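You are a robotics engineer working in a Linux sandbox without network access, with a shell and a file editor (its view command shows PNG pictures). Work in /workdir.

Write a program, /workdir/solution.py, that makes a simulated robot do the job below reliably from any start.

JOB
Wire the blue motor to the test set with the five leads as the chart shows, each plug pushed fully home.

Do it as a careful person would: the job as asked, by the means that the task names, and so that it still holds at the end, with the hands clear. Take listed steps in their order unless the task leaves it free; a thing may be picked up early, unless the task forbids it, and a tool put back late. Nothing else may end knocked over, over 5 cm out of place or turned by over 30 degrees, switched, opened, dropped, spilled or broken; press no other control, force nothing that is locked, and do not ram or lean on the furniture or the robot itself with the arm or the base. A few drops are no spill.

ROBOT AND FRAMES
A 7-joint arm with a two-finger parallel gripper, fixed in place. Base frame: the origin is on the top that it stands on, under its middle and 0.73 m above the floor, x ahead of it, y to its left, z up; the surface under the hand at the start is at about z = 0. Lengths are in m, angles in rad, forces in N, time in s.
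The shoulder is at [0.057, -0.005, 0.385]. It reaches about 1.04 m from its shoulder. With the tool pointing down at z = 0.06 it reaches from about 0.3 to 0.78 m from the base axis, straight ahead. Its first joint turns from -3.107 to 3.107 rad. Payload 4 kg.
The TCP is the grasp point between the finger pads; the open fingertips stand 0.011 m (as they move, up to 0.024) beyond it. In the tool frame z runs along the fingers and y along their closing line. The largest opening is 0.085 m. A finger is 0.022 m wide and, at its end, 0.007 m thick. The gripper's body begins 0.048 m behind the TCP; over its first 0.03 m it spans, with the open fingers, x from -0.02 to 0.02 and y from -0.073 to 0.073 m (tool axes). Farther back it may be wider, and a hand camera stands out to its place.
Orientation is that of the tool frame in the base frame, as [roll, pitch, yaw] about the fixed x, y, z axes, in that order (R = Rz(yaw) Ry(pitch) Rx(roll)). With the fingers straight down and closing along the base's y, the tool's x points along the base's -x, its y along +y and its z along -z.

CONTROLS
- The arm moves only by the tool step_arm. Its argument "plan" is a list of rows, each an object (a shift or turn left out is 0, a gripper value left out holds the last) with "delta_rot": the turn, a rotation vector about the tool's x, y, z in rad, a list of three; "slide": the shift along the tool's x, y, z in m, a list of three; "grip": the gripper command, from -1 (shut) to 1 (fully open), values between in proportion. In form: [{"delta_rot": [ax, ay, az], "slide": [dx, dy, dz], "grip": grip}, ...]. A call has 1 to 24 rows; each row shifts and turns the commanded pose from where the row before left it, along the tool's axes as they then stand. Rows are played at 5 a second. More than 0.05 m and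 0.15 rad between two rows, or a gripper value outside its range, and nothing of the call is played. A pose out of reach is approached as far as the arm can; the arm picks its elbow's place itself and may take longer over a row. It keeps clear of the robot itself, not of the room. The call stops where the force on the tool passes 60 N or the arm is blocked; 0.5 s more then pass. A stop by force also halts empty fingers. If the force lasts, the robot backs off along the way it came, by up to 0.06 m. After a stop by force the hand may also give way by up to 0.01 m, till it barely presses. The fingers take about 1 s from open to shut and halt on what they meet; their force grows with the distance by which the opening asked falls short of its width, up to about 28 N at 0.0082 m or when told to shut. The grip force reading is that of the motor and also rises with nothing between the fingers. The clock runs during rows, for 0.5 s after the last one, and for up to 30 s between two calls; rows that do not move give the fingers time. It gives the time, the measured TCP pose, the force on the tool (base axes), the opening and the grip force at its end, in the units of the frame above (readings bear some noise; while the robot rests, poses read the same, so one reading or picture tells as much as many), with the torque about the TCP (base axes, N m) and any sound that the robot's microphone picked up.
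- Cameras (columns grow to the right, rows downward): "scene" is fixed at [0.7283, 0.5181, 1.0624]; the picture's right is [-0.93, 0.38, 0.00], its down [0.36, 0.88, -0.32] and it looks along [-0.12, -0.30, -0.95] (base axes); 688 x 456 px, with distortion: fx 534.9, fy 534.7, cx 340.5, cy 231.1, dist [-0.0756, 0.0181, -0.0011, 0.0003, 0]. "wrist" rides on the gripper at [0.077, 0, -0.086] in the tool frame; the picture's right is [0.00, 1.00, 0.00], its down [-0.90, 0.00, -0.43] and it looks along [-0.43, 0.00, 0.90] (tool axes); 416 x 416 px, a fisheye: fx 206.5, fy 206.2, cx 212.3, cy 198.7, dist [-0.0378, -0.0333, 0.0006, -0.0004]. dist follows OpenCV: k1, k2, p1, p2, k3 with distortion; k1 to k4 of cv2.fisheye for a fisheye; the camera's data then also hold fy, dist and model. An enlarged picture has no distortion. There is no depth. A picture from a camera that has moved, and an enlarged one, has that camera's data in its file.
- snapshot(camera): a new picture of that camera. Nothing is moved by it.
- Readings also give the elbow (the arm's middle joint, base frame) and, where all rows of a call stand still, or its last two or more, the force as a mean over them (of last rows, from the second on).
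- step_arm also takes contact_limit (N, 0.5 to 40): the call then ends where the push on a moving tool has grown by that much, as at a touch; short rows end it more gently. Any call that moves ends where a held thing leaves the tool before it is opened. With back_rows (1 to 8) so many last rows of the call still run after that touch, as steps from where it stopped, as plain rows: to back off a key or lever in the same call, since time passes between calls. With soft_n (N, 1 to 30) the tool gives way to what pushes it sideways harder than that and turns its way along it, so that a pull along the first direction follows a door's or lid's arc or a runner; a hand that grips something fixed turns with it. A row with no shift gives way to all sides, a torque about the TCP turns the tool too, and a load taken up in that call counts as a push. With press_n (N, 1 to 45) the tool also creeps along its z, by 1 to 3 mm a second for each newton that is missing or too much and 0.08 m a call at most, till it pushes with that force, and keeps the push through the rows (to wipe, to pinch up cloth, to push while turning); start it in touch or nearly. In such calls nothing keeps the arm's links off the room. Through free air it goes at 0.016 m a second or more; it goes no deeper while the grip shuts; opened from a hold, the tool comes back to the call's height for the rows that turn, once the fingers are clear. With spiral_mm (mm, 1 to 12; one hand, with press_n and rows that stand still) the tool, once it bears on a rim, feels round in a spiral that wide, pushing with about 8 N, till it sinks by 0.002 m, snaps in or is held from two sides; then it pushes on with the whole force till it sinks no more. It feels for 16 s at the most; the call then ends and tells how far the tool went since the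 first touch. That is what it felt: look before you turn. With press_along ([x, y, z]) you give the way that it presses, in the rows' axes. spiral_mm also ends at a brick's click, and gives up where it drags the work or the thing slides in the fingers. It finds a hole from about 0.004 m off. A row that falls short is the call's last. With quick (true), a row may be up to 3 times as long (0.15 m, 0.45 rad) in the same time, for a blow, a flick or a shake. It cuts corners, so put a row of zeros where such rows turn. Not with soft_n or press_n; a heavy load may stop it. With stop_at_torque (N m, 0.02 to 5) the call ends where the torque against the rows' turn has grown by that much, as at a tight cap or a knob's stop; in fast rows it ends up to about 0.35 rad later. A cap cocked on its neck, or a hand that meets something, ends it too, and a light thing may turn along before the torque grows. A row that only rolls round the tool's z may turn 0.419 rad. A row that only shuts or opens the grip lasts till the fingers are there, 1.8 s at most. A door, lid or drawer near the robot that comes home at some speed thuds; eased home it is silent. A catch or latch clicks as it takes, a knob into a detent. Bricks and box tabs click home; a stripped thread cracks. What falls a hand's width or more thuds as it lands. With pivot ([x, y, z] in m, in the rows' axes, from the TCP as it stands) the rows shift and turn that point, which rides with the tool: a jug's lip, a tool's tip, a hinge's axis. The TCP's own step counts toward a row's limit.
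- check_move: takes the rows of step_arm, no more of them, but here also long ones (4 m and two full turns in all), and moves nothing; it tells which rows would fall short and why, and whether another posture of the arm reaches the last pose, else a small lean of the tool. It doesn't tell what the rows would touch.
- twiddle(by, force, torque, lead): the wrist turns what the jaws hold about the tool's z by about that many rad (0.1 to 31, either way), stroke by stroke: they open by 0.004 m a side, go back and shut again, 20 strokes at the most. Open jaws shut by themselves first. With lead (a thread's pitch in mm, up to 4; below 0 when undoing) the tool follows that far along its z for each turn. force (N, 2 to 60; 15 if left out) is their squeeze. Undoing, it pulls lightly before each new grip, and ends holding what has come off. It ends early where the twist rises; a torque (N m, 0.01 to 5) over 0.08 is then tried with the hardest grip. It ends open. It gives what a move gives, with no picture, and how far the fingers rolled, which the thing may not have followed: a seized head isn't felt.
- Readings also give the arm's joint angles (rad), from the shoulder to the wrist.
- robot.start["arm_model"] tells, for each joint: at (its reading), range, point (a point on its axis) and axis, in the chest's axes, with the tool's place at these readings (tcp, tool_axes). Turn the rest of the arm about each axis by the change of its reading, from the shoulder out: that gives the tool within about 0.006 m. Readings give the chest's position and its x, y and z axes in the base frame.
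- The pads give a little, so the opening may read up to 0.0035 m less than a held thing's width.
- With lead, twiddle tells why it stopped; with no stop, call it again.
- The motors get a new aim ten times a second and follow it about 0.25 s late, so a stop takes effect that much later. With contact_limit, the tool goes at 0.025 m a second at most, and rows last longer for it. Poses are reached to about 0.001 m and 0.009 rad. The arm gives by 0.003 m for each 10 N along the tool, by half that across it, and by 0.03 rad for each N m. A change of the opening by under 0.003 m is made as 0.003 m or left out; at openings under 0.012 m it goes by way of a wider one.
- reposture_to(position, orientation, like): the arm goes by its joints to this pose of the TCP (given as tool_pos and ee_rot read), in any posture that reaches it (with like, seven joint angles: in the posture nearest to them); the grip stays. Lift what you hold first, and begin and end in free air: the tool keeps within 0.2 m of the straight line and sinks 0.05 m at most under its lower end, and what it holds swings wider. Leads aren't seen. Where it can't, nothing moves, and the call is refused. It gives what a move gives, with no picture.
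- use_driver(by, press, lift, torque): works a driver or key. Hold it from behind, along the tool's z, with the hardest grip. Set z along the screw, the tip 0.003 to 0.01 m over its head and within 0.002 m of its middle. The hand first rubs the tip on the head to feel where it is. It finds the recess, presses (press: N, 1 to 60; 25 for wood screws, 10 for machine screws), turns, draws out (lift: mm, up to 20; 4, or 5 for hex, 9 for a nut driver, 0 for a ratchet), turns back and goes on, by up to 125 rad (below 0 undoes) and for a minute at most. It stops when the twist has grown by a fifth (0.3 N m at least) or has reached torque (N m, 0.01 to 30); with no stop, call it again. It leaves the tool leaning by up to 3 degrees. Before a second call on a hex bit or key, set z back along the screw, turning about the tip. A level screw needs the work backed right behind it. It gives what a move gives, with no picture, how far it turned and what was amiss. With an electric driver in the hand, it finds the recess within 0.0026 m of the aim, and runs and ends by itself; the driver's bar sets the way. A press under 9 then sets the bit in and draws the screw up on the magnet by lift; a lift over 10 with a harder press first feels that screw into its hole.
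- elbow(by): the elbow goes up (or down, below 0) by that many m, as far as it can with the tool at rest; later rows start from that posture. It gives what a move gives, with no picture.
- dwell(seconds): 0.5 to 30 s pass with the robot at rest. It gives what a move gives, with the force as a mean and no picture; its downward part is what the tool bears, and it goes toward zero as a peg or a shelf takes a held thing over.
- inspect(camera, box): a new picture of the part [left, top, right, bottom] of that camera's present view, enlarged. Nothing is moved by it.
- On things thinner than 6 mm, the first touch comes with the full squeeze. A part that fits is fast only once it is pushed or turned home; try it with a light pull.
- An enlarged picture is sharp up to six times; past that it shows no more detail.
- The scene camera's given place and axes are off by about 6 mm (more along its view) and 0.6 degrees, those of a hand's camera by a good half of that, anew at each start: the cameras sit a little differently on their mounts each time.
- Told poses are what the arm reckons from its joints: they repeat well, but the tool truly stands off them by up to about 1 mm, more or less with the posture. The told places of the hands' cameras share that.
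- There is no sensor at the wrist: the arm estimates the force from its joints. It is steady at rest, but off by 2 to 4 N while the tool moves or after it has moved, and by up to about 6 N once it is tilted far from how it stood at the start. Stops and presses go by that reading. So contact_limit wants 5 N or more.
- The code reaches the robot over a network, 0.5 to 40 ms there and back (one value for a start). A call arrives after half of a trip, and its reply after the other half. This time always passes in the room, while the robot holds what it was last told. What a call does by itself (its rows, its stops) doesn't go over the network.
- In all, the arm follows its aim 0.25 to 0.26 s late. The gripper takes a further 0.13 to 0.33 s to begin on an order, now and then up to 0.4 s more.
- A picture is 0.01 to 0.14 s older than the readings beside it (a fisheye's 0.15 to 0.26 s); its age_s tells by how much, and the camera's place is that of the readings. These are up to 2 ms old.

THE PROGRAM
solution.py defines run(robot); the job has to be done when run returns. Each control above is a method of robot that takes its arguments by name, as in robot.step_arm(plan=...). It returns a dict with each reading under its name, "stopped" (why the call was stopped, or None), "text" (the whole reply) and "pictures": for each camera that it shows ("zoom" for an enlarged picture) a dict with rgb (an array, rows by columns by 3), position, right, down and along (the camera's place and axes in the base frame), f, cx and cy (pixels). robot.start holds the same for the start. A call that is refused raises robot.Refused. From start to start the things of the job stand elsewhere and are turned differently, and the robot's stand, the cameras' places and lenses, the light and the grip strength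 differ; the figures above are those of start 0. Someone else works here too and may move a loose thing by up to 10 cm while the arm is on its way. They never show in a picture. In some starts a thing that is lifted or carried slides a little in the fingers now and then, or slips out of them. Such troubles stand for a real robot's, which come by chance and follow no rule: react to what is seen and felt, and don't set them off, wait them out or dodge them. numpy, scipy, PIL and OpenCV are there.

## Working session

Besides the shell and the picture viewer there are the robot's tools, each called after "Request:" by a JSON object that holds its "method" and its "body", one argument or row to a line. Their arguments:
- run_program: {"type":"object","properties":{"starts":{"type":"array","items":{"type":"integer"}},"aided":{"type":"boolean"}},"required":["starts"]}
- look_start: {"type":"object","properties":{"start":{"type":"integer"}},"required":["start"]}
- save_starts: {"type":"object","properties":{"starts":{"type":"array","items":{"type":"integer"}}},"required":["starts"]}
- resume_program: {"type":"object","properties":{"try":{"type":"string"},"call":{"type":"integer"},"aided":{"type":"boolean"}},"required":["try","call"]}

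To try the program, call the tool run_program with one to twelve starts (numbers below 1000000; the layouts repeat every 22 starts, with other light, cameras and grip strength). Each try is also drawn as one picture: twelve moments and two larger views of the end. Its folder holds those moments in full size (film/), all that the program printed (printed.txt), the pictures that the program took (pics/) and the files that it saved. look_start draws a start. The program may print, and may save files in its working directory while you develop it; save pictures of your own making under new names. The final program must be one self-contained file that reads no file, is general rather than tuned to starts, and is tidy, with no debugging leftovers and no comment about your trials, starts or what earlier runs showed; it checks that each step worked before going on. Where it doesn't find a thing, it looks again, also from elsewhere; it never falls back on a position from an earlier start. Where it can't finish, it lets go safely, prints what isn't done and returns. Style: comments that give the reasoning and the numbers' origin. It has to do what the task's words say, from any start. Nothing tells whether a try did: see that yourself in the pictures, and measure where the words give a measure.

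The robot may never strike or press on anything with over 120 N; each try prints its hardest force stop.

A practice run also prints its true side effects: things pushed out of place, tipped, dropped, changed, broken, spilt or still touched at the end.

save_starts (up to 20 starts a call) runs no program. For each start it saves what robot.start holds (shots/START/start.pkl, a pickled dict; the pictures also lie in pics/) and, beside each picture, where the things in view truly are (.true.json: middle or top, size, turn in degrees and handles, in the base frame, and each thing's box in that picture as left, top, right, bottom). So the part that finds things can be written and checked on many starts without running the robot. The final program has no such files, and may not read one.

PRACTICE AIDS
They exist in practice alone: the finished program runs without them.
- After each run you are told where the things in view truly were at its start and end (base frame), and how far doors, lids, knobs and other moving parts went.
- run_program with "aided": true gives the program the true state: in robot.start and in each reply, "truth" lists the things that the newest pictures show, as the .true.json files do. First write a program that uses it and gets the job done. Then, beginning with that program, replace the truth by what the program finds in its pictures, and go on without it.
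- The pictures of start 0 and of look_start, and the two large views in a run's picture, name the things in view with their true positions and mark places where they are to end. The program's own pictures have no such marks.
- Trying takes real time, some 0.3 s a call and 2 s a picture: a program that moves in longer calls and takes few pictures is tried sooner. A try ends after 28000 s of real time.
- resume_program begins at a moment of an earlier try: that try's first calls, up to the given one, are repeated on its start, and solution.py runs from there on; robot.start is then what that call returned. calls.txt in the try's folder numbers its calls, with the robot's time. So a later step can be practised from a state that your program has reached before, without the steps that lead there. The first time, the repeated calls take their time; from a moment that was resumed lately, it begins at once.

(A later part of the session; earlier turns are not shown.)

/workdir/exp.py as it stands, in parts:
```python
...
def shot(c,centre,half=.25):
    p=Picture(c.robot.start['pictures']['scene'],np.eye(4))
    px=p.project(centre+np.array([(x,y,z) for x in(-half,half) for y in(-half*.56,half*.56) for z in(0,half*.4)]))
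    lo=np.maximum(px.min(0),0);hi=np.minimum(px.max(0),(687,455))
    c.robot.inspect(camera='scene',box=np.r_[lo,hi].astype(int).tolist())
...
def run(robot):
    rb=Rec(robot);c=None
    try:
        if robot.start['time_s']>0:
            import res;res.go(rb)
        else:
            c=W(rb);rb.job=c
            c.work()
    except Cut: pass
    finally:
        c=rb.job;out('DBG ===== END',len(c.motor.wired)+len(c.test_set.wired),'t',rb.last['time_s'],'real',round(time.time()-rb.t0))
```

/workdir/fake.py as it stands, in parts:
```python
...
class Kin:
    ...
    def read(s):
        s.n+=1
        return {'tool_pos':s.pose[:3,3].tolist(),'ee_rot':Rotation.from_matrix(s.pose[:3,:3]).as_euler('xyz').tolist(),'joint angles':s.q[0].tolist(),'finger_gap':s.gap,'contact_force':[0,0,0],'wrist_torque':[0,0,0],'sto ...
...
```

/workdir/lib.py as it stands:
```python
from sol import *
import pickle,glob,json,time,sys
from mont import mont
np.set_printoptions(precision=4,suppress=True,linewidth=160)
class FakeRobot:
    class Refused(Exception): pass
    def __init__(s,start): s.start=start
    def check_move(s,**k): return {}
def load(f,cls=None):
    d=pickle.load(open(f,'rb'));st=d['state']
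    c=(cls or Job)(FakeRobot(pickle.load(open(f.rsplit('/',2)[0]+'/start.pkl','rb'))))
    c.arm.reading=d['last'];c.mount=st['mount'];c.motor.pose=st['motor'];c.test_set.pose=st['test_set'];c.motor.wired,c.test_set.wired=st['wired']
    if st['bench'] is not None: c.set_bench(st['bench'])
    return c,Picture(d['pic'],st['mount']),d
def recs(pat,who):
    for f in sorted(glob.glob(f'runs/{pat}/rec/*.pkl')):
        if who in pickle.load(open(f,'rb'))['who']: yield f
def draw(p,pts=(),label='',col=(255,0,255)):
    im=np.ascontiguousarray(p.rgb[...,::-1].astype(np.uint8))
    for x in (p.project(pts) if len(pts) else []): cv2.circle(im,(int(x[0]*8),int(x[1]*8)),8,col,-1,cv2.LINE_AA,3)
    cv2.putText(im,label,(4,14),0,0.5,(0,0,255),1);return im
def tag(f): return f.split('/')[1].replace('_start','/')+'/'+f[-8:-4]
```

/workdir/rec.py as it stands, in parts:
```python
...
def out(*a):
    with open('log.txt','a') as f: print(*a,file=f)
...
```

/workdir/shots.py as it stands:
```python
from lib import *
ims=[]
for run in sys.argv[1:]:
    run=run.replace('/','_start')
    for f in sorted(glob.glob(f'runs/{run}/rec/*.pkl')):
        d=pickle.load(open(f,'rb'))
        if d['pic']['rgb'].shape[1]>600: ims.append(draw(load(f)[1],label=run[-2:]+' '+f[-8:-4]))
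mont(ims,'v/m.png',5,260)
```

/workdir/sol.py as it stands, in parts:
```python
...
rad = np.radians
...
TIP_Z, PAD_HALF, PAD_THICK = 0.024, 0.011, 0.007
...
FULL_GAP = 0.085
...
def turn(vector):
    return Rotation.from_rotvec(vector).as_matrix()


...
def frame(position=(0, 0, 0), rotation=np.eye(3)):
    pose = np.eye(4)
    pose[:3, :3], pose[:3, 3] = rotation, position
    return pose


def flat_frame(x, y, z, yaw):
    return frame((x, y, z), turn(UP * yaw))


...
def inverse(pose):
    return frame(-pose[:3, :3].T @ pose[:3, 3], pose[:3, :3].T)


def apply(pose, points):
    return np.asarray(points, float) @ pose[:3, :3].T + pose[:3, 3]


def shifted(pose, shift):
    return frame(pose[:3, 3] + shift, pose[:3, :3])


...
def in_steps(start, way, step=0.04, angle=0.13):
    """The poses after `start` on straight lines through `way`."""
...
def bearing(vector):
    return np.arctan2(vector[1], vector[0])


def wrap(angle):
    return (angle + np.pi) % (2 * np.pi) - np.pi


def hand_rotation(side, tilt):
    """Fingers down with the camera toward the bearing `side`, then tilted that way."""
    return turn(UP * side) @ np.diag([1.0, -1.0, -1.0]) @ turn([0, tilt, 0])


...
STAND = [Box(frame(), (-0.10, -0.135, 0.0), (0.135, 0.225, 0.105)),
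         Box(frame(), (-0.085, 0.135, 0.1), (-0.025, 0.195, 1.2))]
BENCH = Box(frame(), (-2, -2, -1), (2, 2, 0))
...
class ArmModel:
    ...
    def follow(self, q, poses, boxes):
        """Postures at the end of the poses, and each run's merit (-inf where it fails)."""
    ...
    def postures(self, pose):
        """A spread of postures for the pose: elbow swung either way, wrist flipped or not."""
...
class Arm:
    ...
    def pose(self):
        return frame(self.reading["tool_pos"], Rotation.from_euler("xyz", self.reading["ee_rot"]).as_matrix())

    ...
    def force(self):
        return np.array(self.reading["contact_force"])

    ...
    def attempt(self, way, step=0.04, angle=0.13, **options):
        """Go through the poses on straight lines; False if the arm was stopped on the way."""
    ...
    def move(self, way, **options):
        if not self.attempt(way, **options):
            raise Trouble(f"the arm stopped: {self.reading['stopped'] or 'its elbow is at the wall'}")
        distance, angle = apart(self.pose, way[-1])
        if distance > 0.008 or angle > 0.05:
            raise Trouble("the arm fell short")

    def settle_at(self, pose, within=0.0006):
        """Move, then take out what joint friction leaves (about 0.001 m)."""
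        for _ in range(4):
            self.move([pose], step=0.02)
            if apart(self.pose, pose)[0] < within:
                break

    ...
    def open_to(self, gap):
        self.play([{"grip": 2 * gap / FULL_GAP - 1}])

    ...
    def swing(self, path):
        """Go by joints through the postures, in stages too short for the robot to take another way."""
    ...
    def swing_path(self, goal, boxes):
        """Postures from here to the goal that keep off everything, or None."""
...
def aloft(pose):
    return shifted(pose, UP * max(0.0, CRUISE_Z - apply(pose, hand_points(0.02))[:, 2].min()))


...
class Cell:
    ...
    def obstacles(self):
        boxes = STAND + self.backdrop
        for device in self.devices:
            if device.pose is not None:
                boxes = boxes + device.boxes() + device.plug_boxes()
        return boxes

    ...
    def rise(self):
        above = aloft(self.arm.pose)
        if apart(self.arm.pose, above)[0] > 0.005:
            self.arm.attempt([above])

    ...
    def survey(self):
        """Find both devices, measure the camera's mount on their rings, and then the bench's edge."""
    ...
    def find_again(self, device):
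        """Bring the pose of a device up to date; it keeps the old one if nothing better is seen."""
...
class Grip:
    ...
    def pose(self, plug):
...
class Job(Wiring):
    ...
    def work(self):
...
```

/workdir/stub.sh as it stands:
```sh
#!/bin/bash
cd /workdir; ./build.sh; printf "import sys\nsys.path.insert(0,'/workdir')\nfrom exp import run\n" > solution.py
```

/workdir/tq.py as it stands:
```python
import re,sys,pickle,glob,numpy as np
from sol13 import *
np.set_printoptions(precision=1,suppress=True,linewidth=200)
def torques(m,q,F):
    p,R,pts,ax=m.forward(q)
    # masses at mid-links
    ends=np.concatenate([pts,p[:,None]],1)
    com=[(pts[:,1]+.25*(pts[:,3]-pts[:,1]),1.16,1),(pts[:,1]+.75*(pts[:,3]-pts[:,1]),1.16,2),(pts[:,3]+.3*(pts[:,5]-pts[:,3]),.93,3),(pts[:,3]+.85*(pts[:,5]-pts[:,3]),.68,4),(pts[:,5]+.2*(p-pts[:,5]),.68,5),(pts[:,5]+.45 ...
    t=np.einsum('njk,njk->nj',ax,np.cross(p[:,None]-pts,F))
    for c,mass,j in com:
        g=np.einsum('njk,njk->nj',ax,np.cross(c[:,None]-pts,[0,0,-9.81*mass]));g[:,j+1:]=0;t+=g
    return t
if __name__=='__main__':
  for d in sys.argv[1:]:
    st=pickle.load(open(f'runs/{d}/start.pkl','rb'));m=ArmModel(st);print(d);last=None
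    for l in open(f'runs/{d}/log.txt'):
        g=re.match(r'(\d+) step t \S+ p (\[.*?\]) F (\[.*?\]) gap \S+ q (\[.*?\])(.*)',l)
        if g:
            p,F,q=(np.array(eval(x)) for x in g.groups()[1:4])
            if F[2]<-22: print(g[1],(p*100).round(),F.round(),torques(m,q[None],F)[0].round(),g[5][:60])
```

View /workdir/v/m.png

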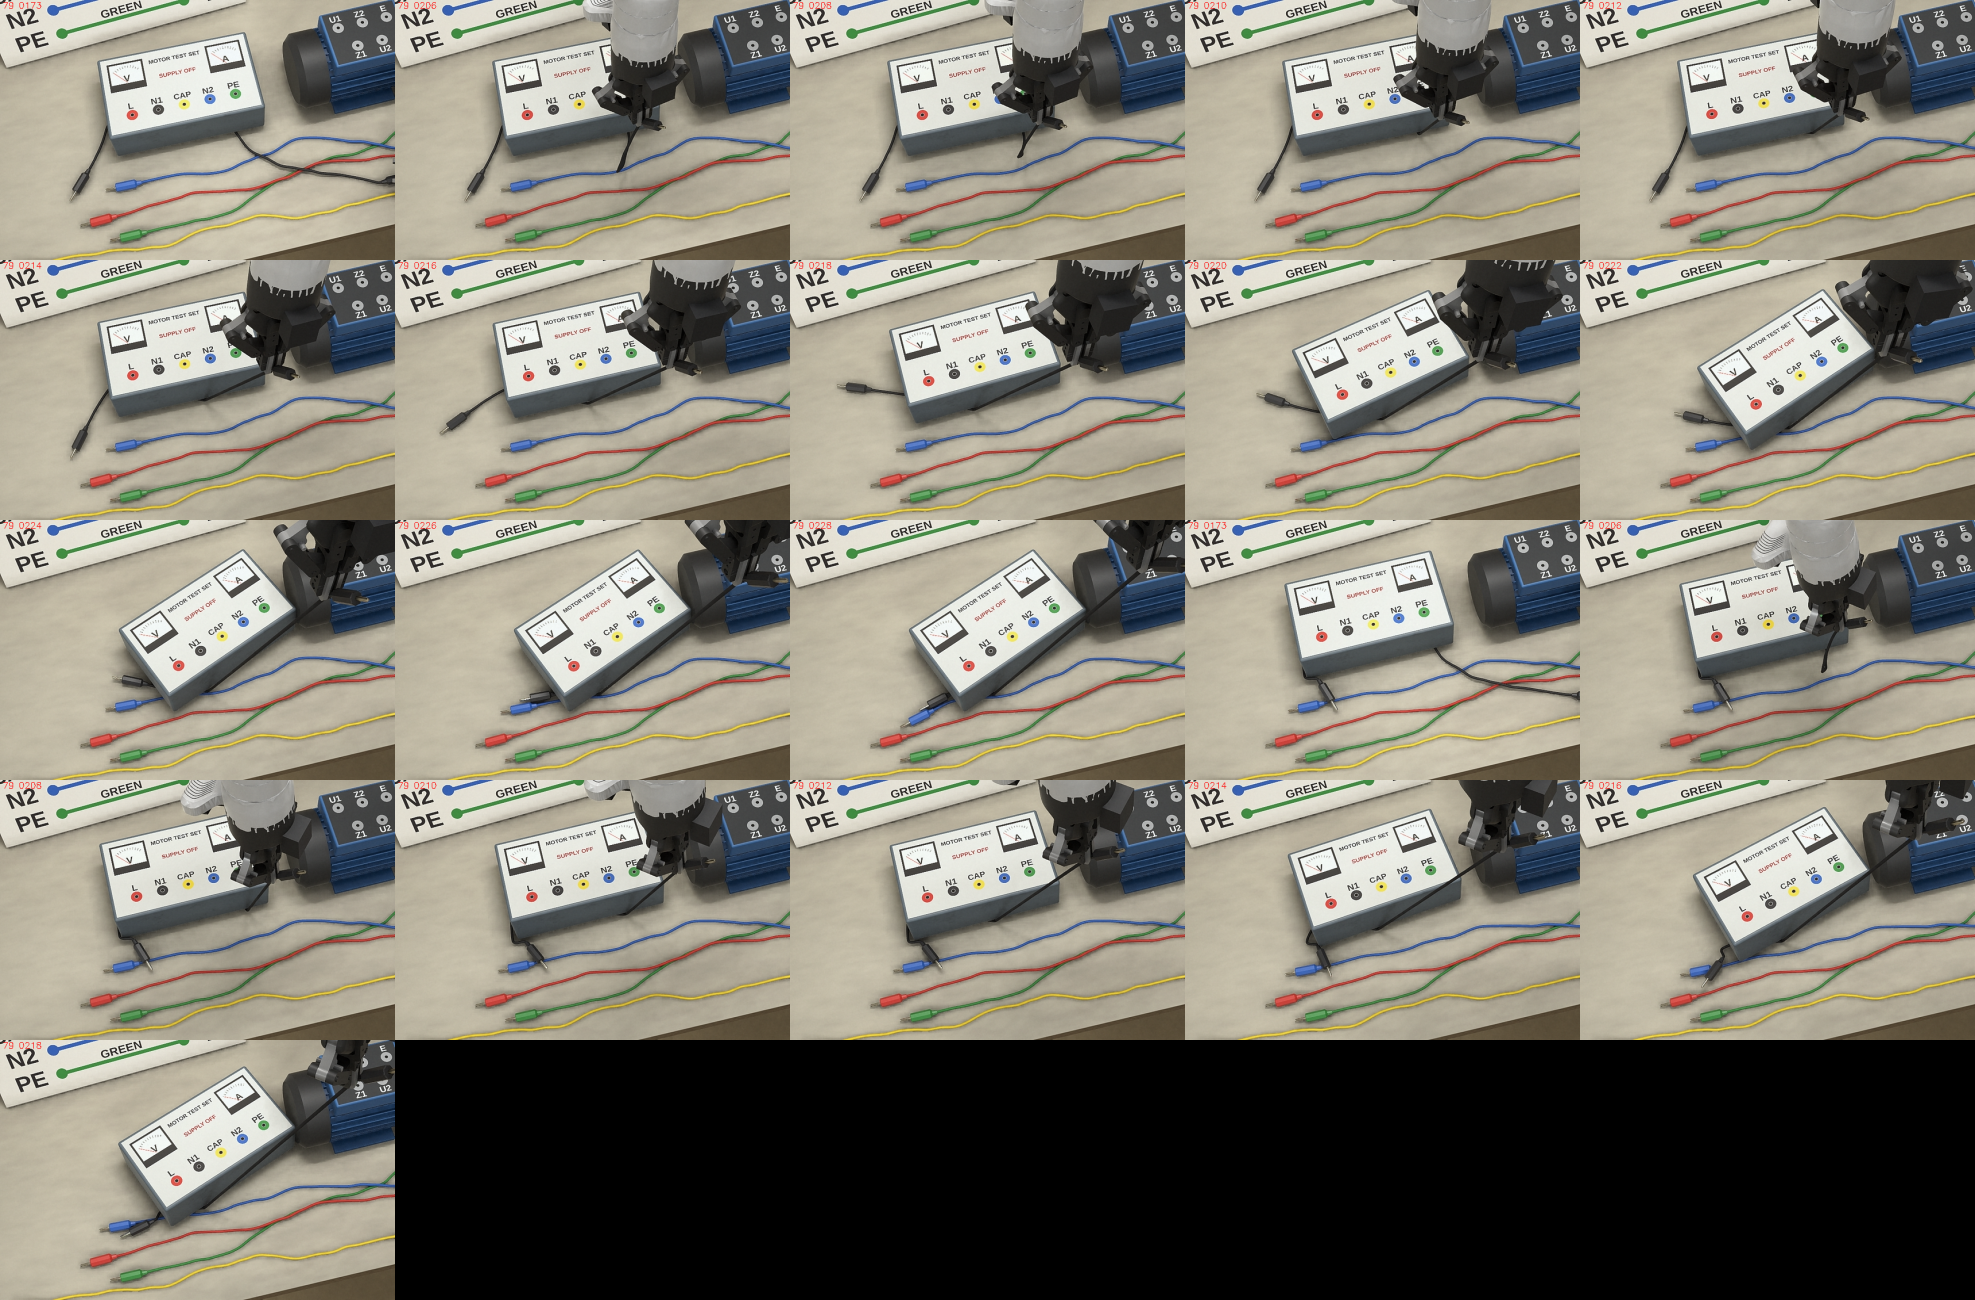

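```bash
cd /workdir; cat trap_push.py | head -70; for d in runs/03[3-9]_start* runs/04[0-2]_start*; do echo $d $(grep -c . $d/log.txt) $(grep ^DBG $d/log.txt | awk '{print $2}' | sort | uniq -c | tr -s ' \n' ' '); done; sed -n 18,60p src/a_base.py
```

```text
from sol import *
from rec import out
def go(c,n):
    c.survey();arm=c.arm;T=c.footing()
    u,step={13:(.095,.004),57:(.045,.004),79:(.095,.02)}[n]
    R=hand_rotation(bearing(T[:3,1]),0)
    at=lambda v,z=.035: frame(apply(T,(u,v+PAD_HALF,z+TIP_Z)),R)
    way=[aloft(at(.08)),at(.08),at(0.0)]
    out('DBG travel',arm.travel(way,STAND+c.backdrop+[BENCH]))
    c.debug('shot')
    arm.open_to(0);arm.move(way[1:2])
    for v in (.052,.035,.018,0.0):
        ok=arm.attempt([at(v)],step=step)
        out('DBG push',v,ok,arm.force.round().astype(int),arm.sounds)
        c.debug('shot')
    arm.attempt([at(.02)]);c.rise();c.look_down(apply(T,(0.05,0,0)),.35,bearing(c.bench[:3,1]));c.snapshot();c.debug('shot')
    c.find_again(c.test_set);out('DBG set',apply(inverse(T),c.test_set.pose[:3,3]).round(4),np.degrees(wrap(bearing(c.test_set.pose[:3,0])-bearing(T[:3,0]))).round(1))
runs/033_start13 81 1 ===== 1 free 1 grip
runs/033_start35 83 1 ===== 1 free 1 grip
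runs/033_start57 81 1 ===== 1 free 1 grip
runs/033_start79 80 1 ===== 1 free 1 grip
runs/034_start13 90 1 ===== 1 rough 1 spots
runs/034_start35 174 1 ===== 1 free 1 grip 7 pull 1 rough 1 spots
runs/034_start57 172 1 ===== 1 free 1 grip 7 pull 1 rough 1 spots
runs/034_start79 90 1 ===== 1 rough 1 spots
runs/035_start13 107 1 ===== 1 rough 1 spots
runs/035_start35 106 1 ===== 1 rough 1 spots
runs/035_start57 171 1 ===== 1 force 1 grip 7 pull 1 rough 1 spots
runs/035_start79 158 1 ===== 1 grip 2 rough 3 spots
runs/036_start57 34 1 ===== 1 L 1 [(np.float64(0.64), 9 pull
runs/037_start57 19 1 ===== 1 L 1 [(np.float64(0.76), 4 pull
runs/038_start13 138 2 ===== 1 handle 1 hop 1 over 2 pressed 1 push 2 rings 3 s
runs/038_start35 182 3 ===== 1 TROUBLE 1 circle 1 handle 1 hop 2 over 2 pressed 1 push 4 rings 4 s
runs/038_start57 144 2 ===== 1 handle 1 hop 1 nogrip 1 over 2 pressed 1 push 1 rings 1 rough 4 s 1 slip
runs/038_start79 159 2 ===== 1 handle 1 hop 1 over 2 pressed 1 push 2 rings 13 s
runs/039_start13 136 1 ===== 1 force 1 grip 10 s
runs/039_start57 134 1 ===== 1 force 1 grip 9 s
runs/039_start79 139 1 ===== 1 force 1 grip 11 s
runs/040_start13 79 1 ===== 1 none
runs/040_start57 79 1 ===== 1 none
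runs/040_start79 78 1 ===== 1 none
runs/041_start13 121 1 ===== 1 TROUBLE 1 force 1 grip 3 s
runs/041_start57 119 1 ===== 1 TROUBLE 1 force 1 grip 3 s
runs/041_start79 119 1 ===== 1 TROUBLE 1 force 1 grip 3 s
runs/042_start13 180 1 ===== 1 force 1 gap 1 grip 1 land 20 s
runs/042_start57 181 1 ===== 1 force 1 gap 1 grip 1 land 20 s
runs/042_start79 179 1 ===== 1 force 1 gap 1 grip 1 land 20 s
rad = np.radians
UP = np.array([0.0, 0.0, 1.0])

# The chart: lead colour -> (test set socket, motor socket).  The order suits the motor:
# the hand leans over its back row and toward the test set, so the front row (U2, Z1)
# comes first, and each row is filled from the shaft's side.
CHART = {"black": ("N1", "U2"), "yellow": ("CAP", "Z1"), "green": ("PE", "E"),
         "blue": ("N2", "Z2"), "red": ("L", "U1")}

# Device frames sit in the middle of the socket panel: u (x) along the socket rows,
# v (y) toward the front, z up.  Sizes were measured in enlarged pictures.
MOTOR_SOCKETS = {"U1": (0.038, -0.018), "Z2": (0.0, -0.018), "E": (-0.038, -0.018),
                 "Z1": (0.019, 0.018), "U2": (-0.019, 0.018)}
SET_SOCKETS = {"L": (0.08, 0.037), "N1": (0.04, 0.037), "CAP": (0.0, 0.037),
               "N2": (-0.04, 0.037), "PE": (-0.08, 0.037)}
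MOTOR_HEIGHT, SET_HEIGHT = 0.138, 0.070
RING_RADIUS = 0.0085

# A plug's frame sits on the front face of its eight-sided body, z along the pin.
PLUG_RADIUS, BODY, TAPER, PIN = 0.0065, 0.0296, 0.01, 0.017
CABLE_LENGTH, CABLE_RADIUS = 0.58, 0.002

# Tool frame: the camera is on its +x side.  Nearly shut, the pads end 0.024 m
# beyond the TCP; they are 0.022 m wide and 0.007 m thick there.
TIP_Z, PAD_HALF, PAD_THICK = 0.024, 0.011, 0.007
CAMERA_AT = np.array([0.077, 0.0, -0.086])
FULL_GAP = 0.085
# Angle between tool and pin.  At 42 degrees the hand clears the table by 0.04 m at
# the pick-up, and the camera clears the panel by as much at the socket.
SLANT = rad(42)


class Trouble(Exception):
    """A step didn't work; the caller looks again and makes a new attempt."""


class OutOfReach(Trouble):
    """A plug is hidden or hemmed in, so the same attempt would only fail again."""


# ---------------------------------------------------------------- geometry

def turn(vector):
```

```bash
cd /workdir; grep -l "DBG travel" runs/0[3-4]*/log.txt; for f in $(grep -l "DBG travel" runs/0[3-4]*/log.txt); do grep "^DBG" $f | cut -c1-100; done | head -30; grep "^DBG" runs/038_start79/log.txt | tail -18 | cut -c1-140;  grep "^DBG" runs/042_start79/log.txt | cut -c1-120 | tail -22
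```

```text
runs/047_start13/log.txt
runs/047_start57/log.txt
runs/047_start79/log.txt
DBG travel True
DBG push 0.052 True [ 7 21 -4] 
DBG push 0.035 True [16 22 -5] 
DBG push 0.018 True [15 12 -1] 
DBG push 0.0 True [16 19  0] 
DBG set [-0.0107 -0.0381  0.0725] -13.4
DBG ===== END 0 t 138.8 real 82
DBG travel True
DBG push 0.052 True [ 6 22 -4] 
DBG push 0.035 True [11 25 -4] 
DBG push 0.018 True [14 23 -4] 
DBG push 0.0 True [17 38 -6] 
DBG set [-0.0128 -0.0549  0.0734] -11.3
DBG ===== END 0 t 140.2 real 81
DBG travel True
DBG push 0.052 True [ 6 21 -5] 
DBG push 0.035 True [15 17 -5] 
DBG push 0.018 True [18 13 -5] 
DBG push 0.0 True [23 26 -5] 
DBG set [-0.007  -0.0421  0.0727] -15.2
DBG ===== END 0 t 129.3 real 76
DBG push True -11.9
DBG pressed -12.1 20 1
DBG pressed -11.4 4 1
DBG handle 120 45.0 [ 0.01  0.68 -0.74]
DBG s 2.5 4 [0 0 0] [0 4 0]  
DBG s 5.0 8 [ 0 -3  0] [  4  11 -12]  
DBG s 7.5 12 [-1 -6  2] [  7  20 -22]  
DBG s 10.0 16 [ -1 -15   9] [  8  23 -22]  
DBG s 12.5 20 [ -1 -19  13] [  5  22 -22]  
DBG s 15.0 24 [ -1 -23  16] [  4  23 -20]  
DBG s 17.5 28 [ -1 -27  19] [  2  25 -18]  
DBG s 20.0 32 [ -1 -31  22] [ -1  25 -15]  
DBG s 22.5 36 [  0 -35  25] [ -2  25 -13]  
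DBG s 25.0 40 [  0 -39  27] [ -2  25 -10]  
DBG s 25.0 44 [  0 -41  27] [-4 26 -7]  
DBG s 25.0 48 [  0 -46  29] [-4 30 -1]  
DBG s 25.0 52 [  6 -79  23] [-1 -2 -2]  the held thing left the tool; th
DBG ===== END 0 t 172.9 real 130
DBG gap 0.0024
DBG s 116 peel [-72 334  12] 0.265 [ 0 -6  0] 2.4  
DBG s 118 peel [ 68 294  13] 0.258 [-1 -5 -1] 2.4  
DBG s 120 peel [151 260  37] 0.286 [-4 -4 -2] 2.4  
DBG s 123 up [ 18 156 253] 0.279 [ 0 -1 -1] 2.0  
DBG s 124 16 [ 11 180 295] 0.323 [  0  -7 -14] 2.0  
DBG s 125 22 [  8 193 319] 0.349 [  0  -7 -10] 2.0  
DBG s 127 27 [  5 204 339] 0.37 [ -1  -7 -19] 2.0  
DBG s 129 31 [  3 212 334] 0.368 [ 1 -5 -9] 2.4   the arm was blocked; the 
DBG s 131 34 [  0 220 330] 0.367 [ 1 -6 -7] 2.4   the arm was blocked; the 
DBG s 133 37 [ -1 227 325] 0.366 [ 0 -5 -7] 2.4   the arm was blocked; the 
DBG s 135 40 [ -2 232 322] 0.365 [ 1 -4 -6] 2.4   the arm was blocked; the 
DBG s 137 42 [ -1 231 323] 0.366 [  1  -8 -11] 2.4  
DBG s 139 44 [ -1 231 323] 0.366 [  1  -8 -11] 2.4  
DBG s 141 44 [ -1 230 323] 0.366 [  2  -8 -12] 2.4  
DBG s 143 44 [ -1 230 323] 0.366 [  2  -8 -12] 2.4  
DBG s 145 44 [ -1 230 323] 0.366 [  2  -8 -12] 2.4  
DBG s 147 44 [ -2 230 323] 0.366 [  2  -9 -14] 2.4  
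DBG s 149 44 [ -2 230 323] 0.366 [  3  -8 -14] 2.4  
DBG s 151 44 [ -2 230 323] 0.366 [  3  -8 -14] 2.4  
DBG s 153 44 [ -2 230 323] 0.366 [  3  -9 -14] 2.4  
DBG ===== END 0 t 214.0 real 266
```

```bash
cd /workdir; cat > trap_shovel.py <<'E'
from sol import *
from rec import out
from tq import torques
def footing(c): return flat_frame(*c.test_set.pose[:2, 3], 0.0, bearing(c.test_set.pose[:3, 0]))
def go(c,n):
    from exp import shot
    c.survey();arm=c.arm;T=footing(c);TR=T[:3,:3]
    gap=0.;u=0.;h=0.
    if n==13: R=hand_rotation(-np.pi/2,rad(20));R=turn([0,-rad(20),0])@R;h=.05
    if n==35: R=turn([-rad(25),0,0])@hand_rotation(0,rad(25));h=.05
    if n==57: R=turn([-rad(20),0,0])@hand_rotation(0,rad(20))
    if n==79: R=turn([0,0,rad(45)])@turn([-rad(48),0,0])@hand_rotation(0,0);gap=FULL_GAP;u=.10
    tip=TIP_Z if not gap else .011
    V=np.array([(x,y,tip) for x in(-PAD_HALF,PAD_HALF) for y in((-PAD_THICK,PAD_THICK) if not gap else(-gap/2,-gap/2-PAD_THICK,gap/2,gap/2+PAD_THICK))])@R.T
    V=V[V[:,2]<V[:,2].min()+.03];lead=V[np.argmin(V[:,1]+1e-3*V[:,2])];low=V[:,2].min()
    out('DBG lead height',round((lead[2]-low)*1000,1))
    at=lambda v,z: T@frame((u-lead[0],.07+v-lead[1],z-low),R)
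    way=[aloft(at(.03,h)),at(.012,h+.03),at(.008,h),at(-.05,h+.02)]
    arm.open_to(gap)
    boxes=STAND+c.backdrop+[BENCH];m=arm.model
    q=m.postures(way[0]);qe,merit=m.follow(q,in_steps(way[0],way[:3]),boxes);merit=np.minimum(merit,m.follow(qe,in_steps(way[2],way[3:]),boxes)[1])
    t=np.abs(torques(m,qe,TR@np.array([0,15.,-30])));score=np.minimum(merit,.4)*20-t[:,1]
    for i in np.argsort(-score)[:6]:
        path=arm.swing_path(q[i],c.obstacles()+[BENCH])
        if path is not None and arm.swing(path): break
    out('DBG posture',q[i].round(1),merit[i].round(2),t[i].round())
    shot(c,apply(T,(.05,.06,0)),.16)
    arm.move(way[:2]);arm.settle_at(at(.008,h+.008))
    if not h: arm.attempt([at(.008,-.004)],step=.004,contact_limit=7)
    else: arm.move([at(.008,h)])
    z0=apply(inverse(T),arm.pose[:3,3])[2]+low;out('DBG z0',round(z0*1000,1),arm.force.round())
    def rep(tag,ok):
        p=apply(inverse(T),arm.pose[:3,3]);out('DBG s',tag,np.round(np.array([p[0]+lead[0],p[1]+lead[1]-.07,p[2]+low-z0])*1000,1),(TR.T@arm.force).round().astype(int),(arm.reading['stopped'] or '')[:40],arm.sounds)
    rep('in',arm.attempt([at(-.005,z0)],step=.003))
    for k in range(5):
        rep('up',arm.attempt([shifted(arm.pose,TR@(0,-.004,.005))],step=.002))
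    shot(c,apply(T,(.05,.06,0)),.16)
    for k in range(2):
        rep('back',arm.attempt([shifted(arm.pose,TR@(0,-.012,.002))],step=.003))
    shot(c,apply(T,(.05,.06,0)),.16)
    rep('down',arm.attempt([shifted(arm.pose,TR@(0,0,-.008))],step=.003,contact_limit=10))
    rep('out',arm.attempt([shifted(arm.pose,TR@(0,.015,0))],step=.003))
    c.rise();shot(c,apply(T,(.05,.06,0)),.16)
    c.find_again(c.test_set);out('DBG set',apply(inverse(T),c.test_set.pose[:3,3]).round(4),np.degrees(wrap(bearing(c.test_set.pose[:3,0])-bearing(T[:3,0]))).round(1))
E
cp exp.py exp_main.py; python - <<'E'
s=open('exp.py').read()
s=s.replace("            c.work()\n","            import trap_shovel;trap_shovel.go(c,int(os.getcwd().split('start')[-1]))\n")
open('exp.py','w').write(s)
E
./stub.sh; python -c "import trap_shovel"; grep -n "def hand_rotation" -A8 sol.py;  grep -n "def hand_points" -A22 sol.py
```

```text
127:def hand_rotation(side, tilt):
128-    """Fingers down with the camera toward the bearing `side`, then tilted that way."""
129-    return turn(UP * side) @ np.diag([1.0, -1.0, -1.0]) @ turn([0, tilt, 0])
130-
131-
132-def lying_plug(x, y, yaw, z=PLUG_RADIUS):
133-    """A plug flat on the bench, with its x up and its pin toward the bearing `yaw`."""
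134-    return frame((x, y, z), hand_rotation(yaw, np.pi / 2))
135-
140:def hand_points(gap):
141-    """Points on the hand's outline, 0.01 m apart or less, in the tool frame."""
142-    inner = gap / 2
143-    # Blocks as (x from, x to, y from, y to, z from, z to), mirrored in y; taken from
144-    # side and front views of the hand.
145-    blocks = [(-PAD_HALF, PAD_HALF, inner, inner + PAD_THICK, 0.014, TIP_Z),
146-              (-PAD_HALF, PAD_HALF, inner, inner + 0.013, -0.015, 0.014),
147-              (-0.015, 0.015, inner, inner + 0.034, -0.030, -0.015),
148-              (-0.015, 0.015, inner, 0.050 + inner / 2, -0.048, -0.030),
149-              (-0.016, 0.016, 0.0, 0.065 + inner / 5, -0.085, -0.048),
150-              (-0.021, 0.021, 0.0, 0.043, -0.103, -0.060),
151-              (-0.055, -0.032, 0.0, 0.022, -0.127, -0.084),     # box opposite the camera
152-              (0.063, 0.099, 0.0, 0.014, -0.120, -0.084),       # camera
153-              (0.035, 0.079, 0.0, 0.047, -0.167, -0.139)]       # vision module
154-    points = []
155-    for block in blocks:
156-        axes = [np.linspace(a, b, int(np.ceil((b - a) / 0.01)) + 1)
157-                for a, b in zip(block[::2], block[1::2])]
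158-        grid = np.array(list(itertools.product(*axes)))
159-        on_face = np.isclose(grid, block[::2]) | np.isclose(grid, block[1::2])
160-        points += [grid[on_face.sum(1) >= 2] * (1, side, 1) for side in (1, -1)]
161-    around = np.linspace(0, 2 * np.pi, 16, endpoint=False)
162-    points += [np.c_[0.039 * np.cos(around), 0.039 * np.sin(around), np.full(16, z)]
```

Request:
{"method": "run_program", "body": {
  "starts": [13,35,57,79],
  "aided": true
}}

```text
start 13: the program ran to its end; ended at 148 s after 118 calls; force stops 0; side effects: none; picture: runs/058_start13/film.png
truly, at the start (base frame, m): red test lead middle [0.47, 0.303, 0.003]; red plug middle [0.779, 0.307, 0.006], turned -80.0 degrees; red plug middle [0.16, 0.306, 0.006], turned 84.0 degrees; black test lead middle [0.55, 0.184, 0.002]; black plug middle [0.852, 0.115, 0.006], turned -104.0 degrees; black plug middle [0.248, 0.25, 0.011], turned -62.0 degrees; yellow test lead middle [0.593, 0.362, 0.002]; yellow plug middle [0.902, 0.351, 0.006], turned 61.0 degrees; yellow plug middle [0.283, 0.372, 0.006], turned 49.0 degrees; blue test lead middle [0.428, 0.27, 0.003]; blue plug middle [0.733, 0.26, 0.006], turned 102.0 degrees; blue plug middle [0.127, 0.27, 0.006], turned 94.0 degrees; green test lead middle [0.435, 0.295, 0.002]; green plug middle [0.738, 0.341, 0.006], turned 64.0 degrees; green plug middle [0.137, 0.221, 0.006], turned 69.0 degrees; blue motor middle [0.326, 0.154, 0.069], turned -179.0 degrees
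truly, at the end (base frame, m): red test lead middle [0.47, 0.303, 0.003]; red plug middle [0.779, 0.307, 0.006], turned -80.0 degrees; red plug middle [0.16, 0.306, 0.006], turned 84.0 degrees; black test lead middle [0.55, 0.184, 0.002]; black plug middle [0.851, 0.115, 0.006], turned 60.0 degrees; black plug middle [0.248, 0.25, 0.011], turned -63.0 degrees; yellow test lead middle [0.593, 0.362, 0.002]; yellow plug middle [0.902, 0.351, 0.006], turned 61.0 degrees; yellow plug middle [0.283, 0.372, 0.006], turned 49.0 degrees; blue test lead middle [0.428, 0.27, 0.003]; blue plug middle [0.733, 0.26, 0.006], turned 102.0 degrees; blue plug middle [0.127, 0.27, 0.006], turned 94.0 degrees; green test lead middle [0.435, 0.295, 0.002]; green plug middle [0.738, 0.341, 0.006], turned 64.0 degrees; green plug middle [0.137, 0.221, 0.006], turned 69.0 degrees; motor test set middle [0.612, 0.137, 0.038], turned -180.0 degrees

start 35: the program ran to its end; ended at 147 s after 119 calls; force stops 0; side effects: none; picture: runs/058_start35/film.png
truly, at the start (base frame, m): red test lead middle [0.47, 0.303, 0.003]; red plug middle [0.779, 0.307, 0.006], turned -80.0 degrees; red plug middle [0.16, 0.306, 0.006], turned 84.0 degrees; black test lead middle [0.55, 0.184, 0.002]; black plug middle [0.852, 0.115, 0.006], turned -104.0 degrees; black plug middle [0.248, 0.25, 0.011], turned -62.0 degrees; yellow test lead middle [0.593, 0.362, 0.002]; yellow plug middle [0.902, 0.351, 0.006], turned 61.0 degrees; yellow plug middle [0.283, 0.372, 0.006], turned 49.0 degrees; blue test lead middle [0.428, 0.27, 0.003]; blue plug middle [0.733, 0.26, 0.006], turned 102.0 degrees; blue plug middle [0.127, 0.27, 0.006], turned 94.0 degrees; green test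 lead middle [0.435, 0.295, 0.002]; green plug middle [0.738, 0.341, 0.006], turned 64.0 degrees; green plug middle [0.137, 0.221, 0.006], turned 69.0 degrees; wiring chart middle [0.686, -0.104, 0.133], turned -175.0 degrees
truly, at the end (base frame, m): red test lead middle [0.47, 0.303, 0.003]; red plug middle [0.779, 0.307, 0.006], turned -80.0 degrees; red plug middle [0.16, 0.306, 0.006], turned 84.0 degrees; black test lead middle [0.55, 0.182, 0.003]; black plug middle [0.852, 0.115, 0.006], turned -97.0 degrees; black plug middle [0.248, 0.25, 0.011], turned -62.0 degrees; yellow test lead middle [0.593, 0.362, 0.002]; yellow plug middle [0.902, 0.351, 0.006], turned 61.0 degrees; yellow plug middle [0.283, 0.372, 0.006], turned 49.0 degrees; blue test lead middle [0.428, 0.27, 0.003]; blue plug middle [0.733, 0.26, 0.006], turned 102.0 degrees; blue plug middle [0.127, 0.27, 0.006], turned 94.0 degrees; green test lead middle [0.435, 0.295, 0.002]; green plug middle [0.738, 0.341, 0.006], turned 64.0 degrees; green plug middle [0.137, 0.221, 0.006], turned 69.0 degrees; motor test set middle [0.611, 0.118, 0.037], turned -179.0 degrees

start 57: the program ran to its end; ended at 150 s after 119 calls; force stops 0; side effects: none; picture: runs/058_start57/film.png
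truly, at the start (base frame, m): red test lead middle [0.47, 0.303, 0.003]; red plug middle [0.779, 0.307, 0.006], turned -80.0 degrees; red plug middle [0.16, 0.306, 0.006], turned 84.0 degrees; black test lead middle [0.55, 0.184, 0.002]; black plug middle [0.248, 0.25, 0.011], turned -62.0 degrees; yellow test lead middle [0.593, 0.362, 0.002]; yellow plug middle [0.902, 0.351, 0.006], turned 61.0 degrees; yellow plug middle [0.283, 0.372, 0.006], turned 49.0 degrees; blue test lead middle [0.428, 0.27, 0.003]; blue plug middle [0.733, 0.26, 0.006], turned 102.0 degrees; blue plug middle [0.127, 0.27, 0.006], turned 94.0 degrees; green test lead middle [0.435, 0.295, 0.002]; green plug middle [0.738, 0.341, 0.006], turned 64.0 degrees; green plug middle [0.137, 0.221, 0.006], turned 69.0 degrees; blue motor middle [0.326, 0.154, 0.069], turned -179.0 degrees; motor test set middle [0.613, 0.139, 0.038], turned 179.0 degrees
truly, at the end (base frame, m): red test lead middle [0.47, 0.303, 0.003]; red plug middle [0.779, 0.307, 0.006], turned -80.0 degrees; red plug middle [0.16, 0.306, 0.006], turned 84.0 degrees; black test lead middle [0.55, 0.174, 0.003]; black plug middle [0.852, 0.114, 0.006], turned -85.0 degrees; black plug middle [0.248, 0.25, 0.011], turned -69.0 degrees; yellow test lead middle [0.593, 0.362, 0.002]; yellow plug middle [0.902, 0.351, 0.006], turned 61.0 degrees; yellow plug middle [0.283, 0.372, 0.006], turned 49.0 degrees; blue test lead middle [0.428, 0.27, 0.003]; blue plug middle [0.733, 0.26, 0.006], turned 102.0 degrees; blue plug middle [0.127, 0.27, 0.006], turned 94.0 degrees; green test lead middle [0.435, 0.295, 0.002]; green plug middle [0.738, 0.341, 0.006], turned 64.0 degrees; green plug middle [0.137, 0.221, 0.006], turned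 69.0 degrees; motor test set middle [0.611, 0.112, 0.038], turned -178.0 degrees

start 79: the program ran to its end; ended at 132 s after 115 calls; force stops 0; side effects: none; picture: runs/058_start79/film.png
truly, at the start (base frame, m): red test lead middle [0.47, 0.303, 0.003]; red plug middle [0.779, 0.307, 0.006], turned -80.0 degrees; red plug middle [0.16, 0.306, 0.006], turned 84.0 degrees; black test lead middle [0.55, 0.184, 0.002]; black plug middle [0.852, 0.115, 0.006], turned -104.0 degrees; black plug middle [0.248, 0.25, 0.011], turned -62.0 degrees; yellow test lead middle [0.593, 0.362, 0.002]; yellow plug middle [0.902, 0.351, 0.006], turned 61.0 degrees; yellow plug middle [0.283, 0.372, 0.006], turned 49.0 degrees; blue test lead middle [0.428, 0.27, 0.003]; blue plug middle [0.733, 0.26, 0.006], turned 102.0 degrees; blue plug middle [0.127, 0.27, 0.006], turned 94.0 degrees; green test lead middle [0.435, 0.295, 0.002]; green plug middle [0.738, 0.341, 0.006], turned 64.0 degrees; green plug middle [0.137, 0.221, 0.006], turned 69.0 degrees; blue motor middle [0.326, 0.154, 0.069], turned -179.0 degrees
truly, at the end (base frame, m): red test lead middle [0.47, 0.303, 0.003]; red plug middle [0.779, 0.307, 0.006], turned -80.0 degrees; red plug middle [0.16, 0.306, 0.006], turned 84.0 degrees; black test lead middle [0.55, 0.183, 0.003]; black plug middle [0.852, 0.115, 0.006], turned -102.0 degrees; black plug middle [0.248, 0.25, 0.011], turned -62.0 degrees; yellow test lead middle [0.593, 0.362, 0.002]; yellow plug middle [0.902, 0.351, 0.006], turned 61.0 degrees; yellow plug middle [0.283, 0.372, 0.006], turned 49.0 degrees; blue test lead middle [0.428, 0.27, 0.003]; blue plug middle [0.733, 0.26, 0.006], turned 103.0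 degrees; blue plug middle [0.127, 0.27, 0.006], turned 94.0 degrees; green test lead middle [0.435, 0.295, 0.002]; green plug middle [0.738, 0.341, 0.006], turned 64.0 degrees; green plug middle [0.137, 0.221, 0.006], turned 69.0 degrees; motor test set middle [0.613, 0.138, 0.038], turned 179.0 degrees
```

```bash
cd /workdir; for r in runs/058_*; do echo $r; grep ^DBG $r/log.txt | cut -c5-110; done; python shots.py 058/13 058/35 058/57 058/79; sed -i 's/5,260/4,260/' shots.py; python shots.py 058/13 058/35 058/57 058/79
```

```text
runs/058_start13
lead height 7.1
posture [ 1.2  1.2  1.5  1.2 -0.8  1.3 -1.7] 0.92 [ 8. 30. 25.  4.  7.  4.  0.]
z0 50.0 [0. 1. 0.]
s in [ 0.  -0.8  0.1] [ 1  6 -1]  
s up [-1.2 -1.   3.1] [ 2 11 -6]  
s up [-1.8 -1.5  6.5] [ 2 14 -8]  
s up [-2.3 -2.3 11. ] [  2  16 -11]  
s up [-3.  -2.6 14.9] [ 3 21 -6]  
s up [-3.6 -3.5 17.9] [  3  24 -16]  
s back [  0.7 -44.7  29. ] [ 1 -4 -1]  
s back [ -0.4 -47.2  30.4] [-1  2 -1]  
s down [ -0.6 -46.8  22.6] [1 2 2]  
s out [ -0.8 -33.4  23. ] [ 1 -1  4]  
set [-0.  -0.   0.1] 0.7
===== END 0 t 148.0 real 117
runs/058_start35
lead height 5.9
posture [ 1.3  1.2  1.6  1.3 -0.8  1.2  0.1] 0.83 [ 8. 27. 26.  6.  7.  5.  0.]
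z0 49.4 [-0.  0.  0.]
s in [-0.4 -0.7  0.1] [ 0  5 -3]  
s up [-0.5 -0.9  2. ] [  1   9 -10]  
s up [-1.5 -1.3  5.6] [  3  12 -14]  
s up [-1.8 -2.1  9.5] [  4  16 -17]  
s up [-2.5 -4.5 15.8] [  2  18 -14]  
s up [-2.5 -4.8 17.4] [  4  22 -21]  
s back [ -5.8 -11.3  20.4] [ -3  29 -18]  
s back [ -1.  -48.2  30.6] [ 1  1 -2]  
s down [ -0.9 -48.   23.2] [-1  0  2]  
s out [ -1.6 -35.3  23.3] [ 1 -5  2]  
set [-0.  -0.   0.1] 1.9
===== END 0 t 147.2 real 118
runs/058_start57
lead height 4.8
posture [ 1.2  1.3  1.7  1.3 -1.   1.4  0.1] 0.85 [ 8. 28. 25.  8.  7.  5.  0.]
z0 8.7 [-2.  1.  1.]
s in [-0.7  9.6  0.5] [-1 18 -2]  
s up [-0.7  8.8  1.9] [ 0 23 -9]  
s up [-2.5  5.1  6. ] [ -3  21 -10]  
s up [-2.3  3.4 10.9] [  0  26 -12]  
s up [-1.7 -1.6 17.8] [-2 23 -9]  
s up [-1.6 -1.8 18.6] [  2  27 -17]  
s back [ -3.4 -11.7  19.2] [  1  30 -17]  
s back [ -3.9 -26.7  21. ] [  0  28 -18]  
s down [ -3.8 -25.8  20. ] [-1  2 -1] stopped in row 3: the force on the tool  
s out [ -3.7 -11.5  20.6] [ 0 -1 -1]  
set [-0.  -0.   0.1] 2.5
===== END 0 t 149.9 real 118
runs/058_start79
lead height 5.2
posture [ 1.1  1.3  1.5  1.   2.5 -1.1 -2.6] 0.75 [10. 35. 25.  9.  9.  1.  0.]
z0 -1.9 [ 2. -0.  4.]
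s in [100.5  -0.6   0.6] [4 6 4]  
s up [100.2  -1.1   0.9] [ 9  9 -3]  
s up [99.9 -1.7  1.1] [ 12  15 -10]  
s up [99.9 -2.   1.1] [ 12  16 -15]  
s up [99.9 -2.1  1.1] [ 12  15 -18]  
s up [101.1  -3.6   0.8] [ 12  13 -20]  
s back [101.5  -4.5   0.2] [2 2 2] stopped in row 5: the arm was blocked (h 
s back [100.4  -5.2   0.1] [ 6 12 -7]  
s down [100.3  -5.1  -0.3] [1 2 1] stopped in row 3: the force on the tool  
s out [100.1   9.8  -0.3] [ 1 -2  0]  
set [ 0.  -0.   0.1] -0.5
===== END 0 t 131.6 real 107
```

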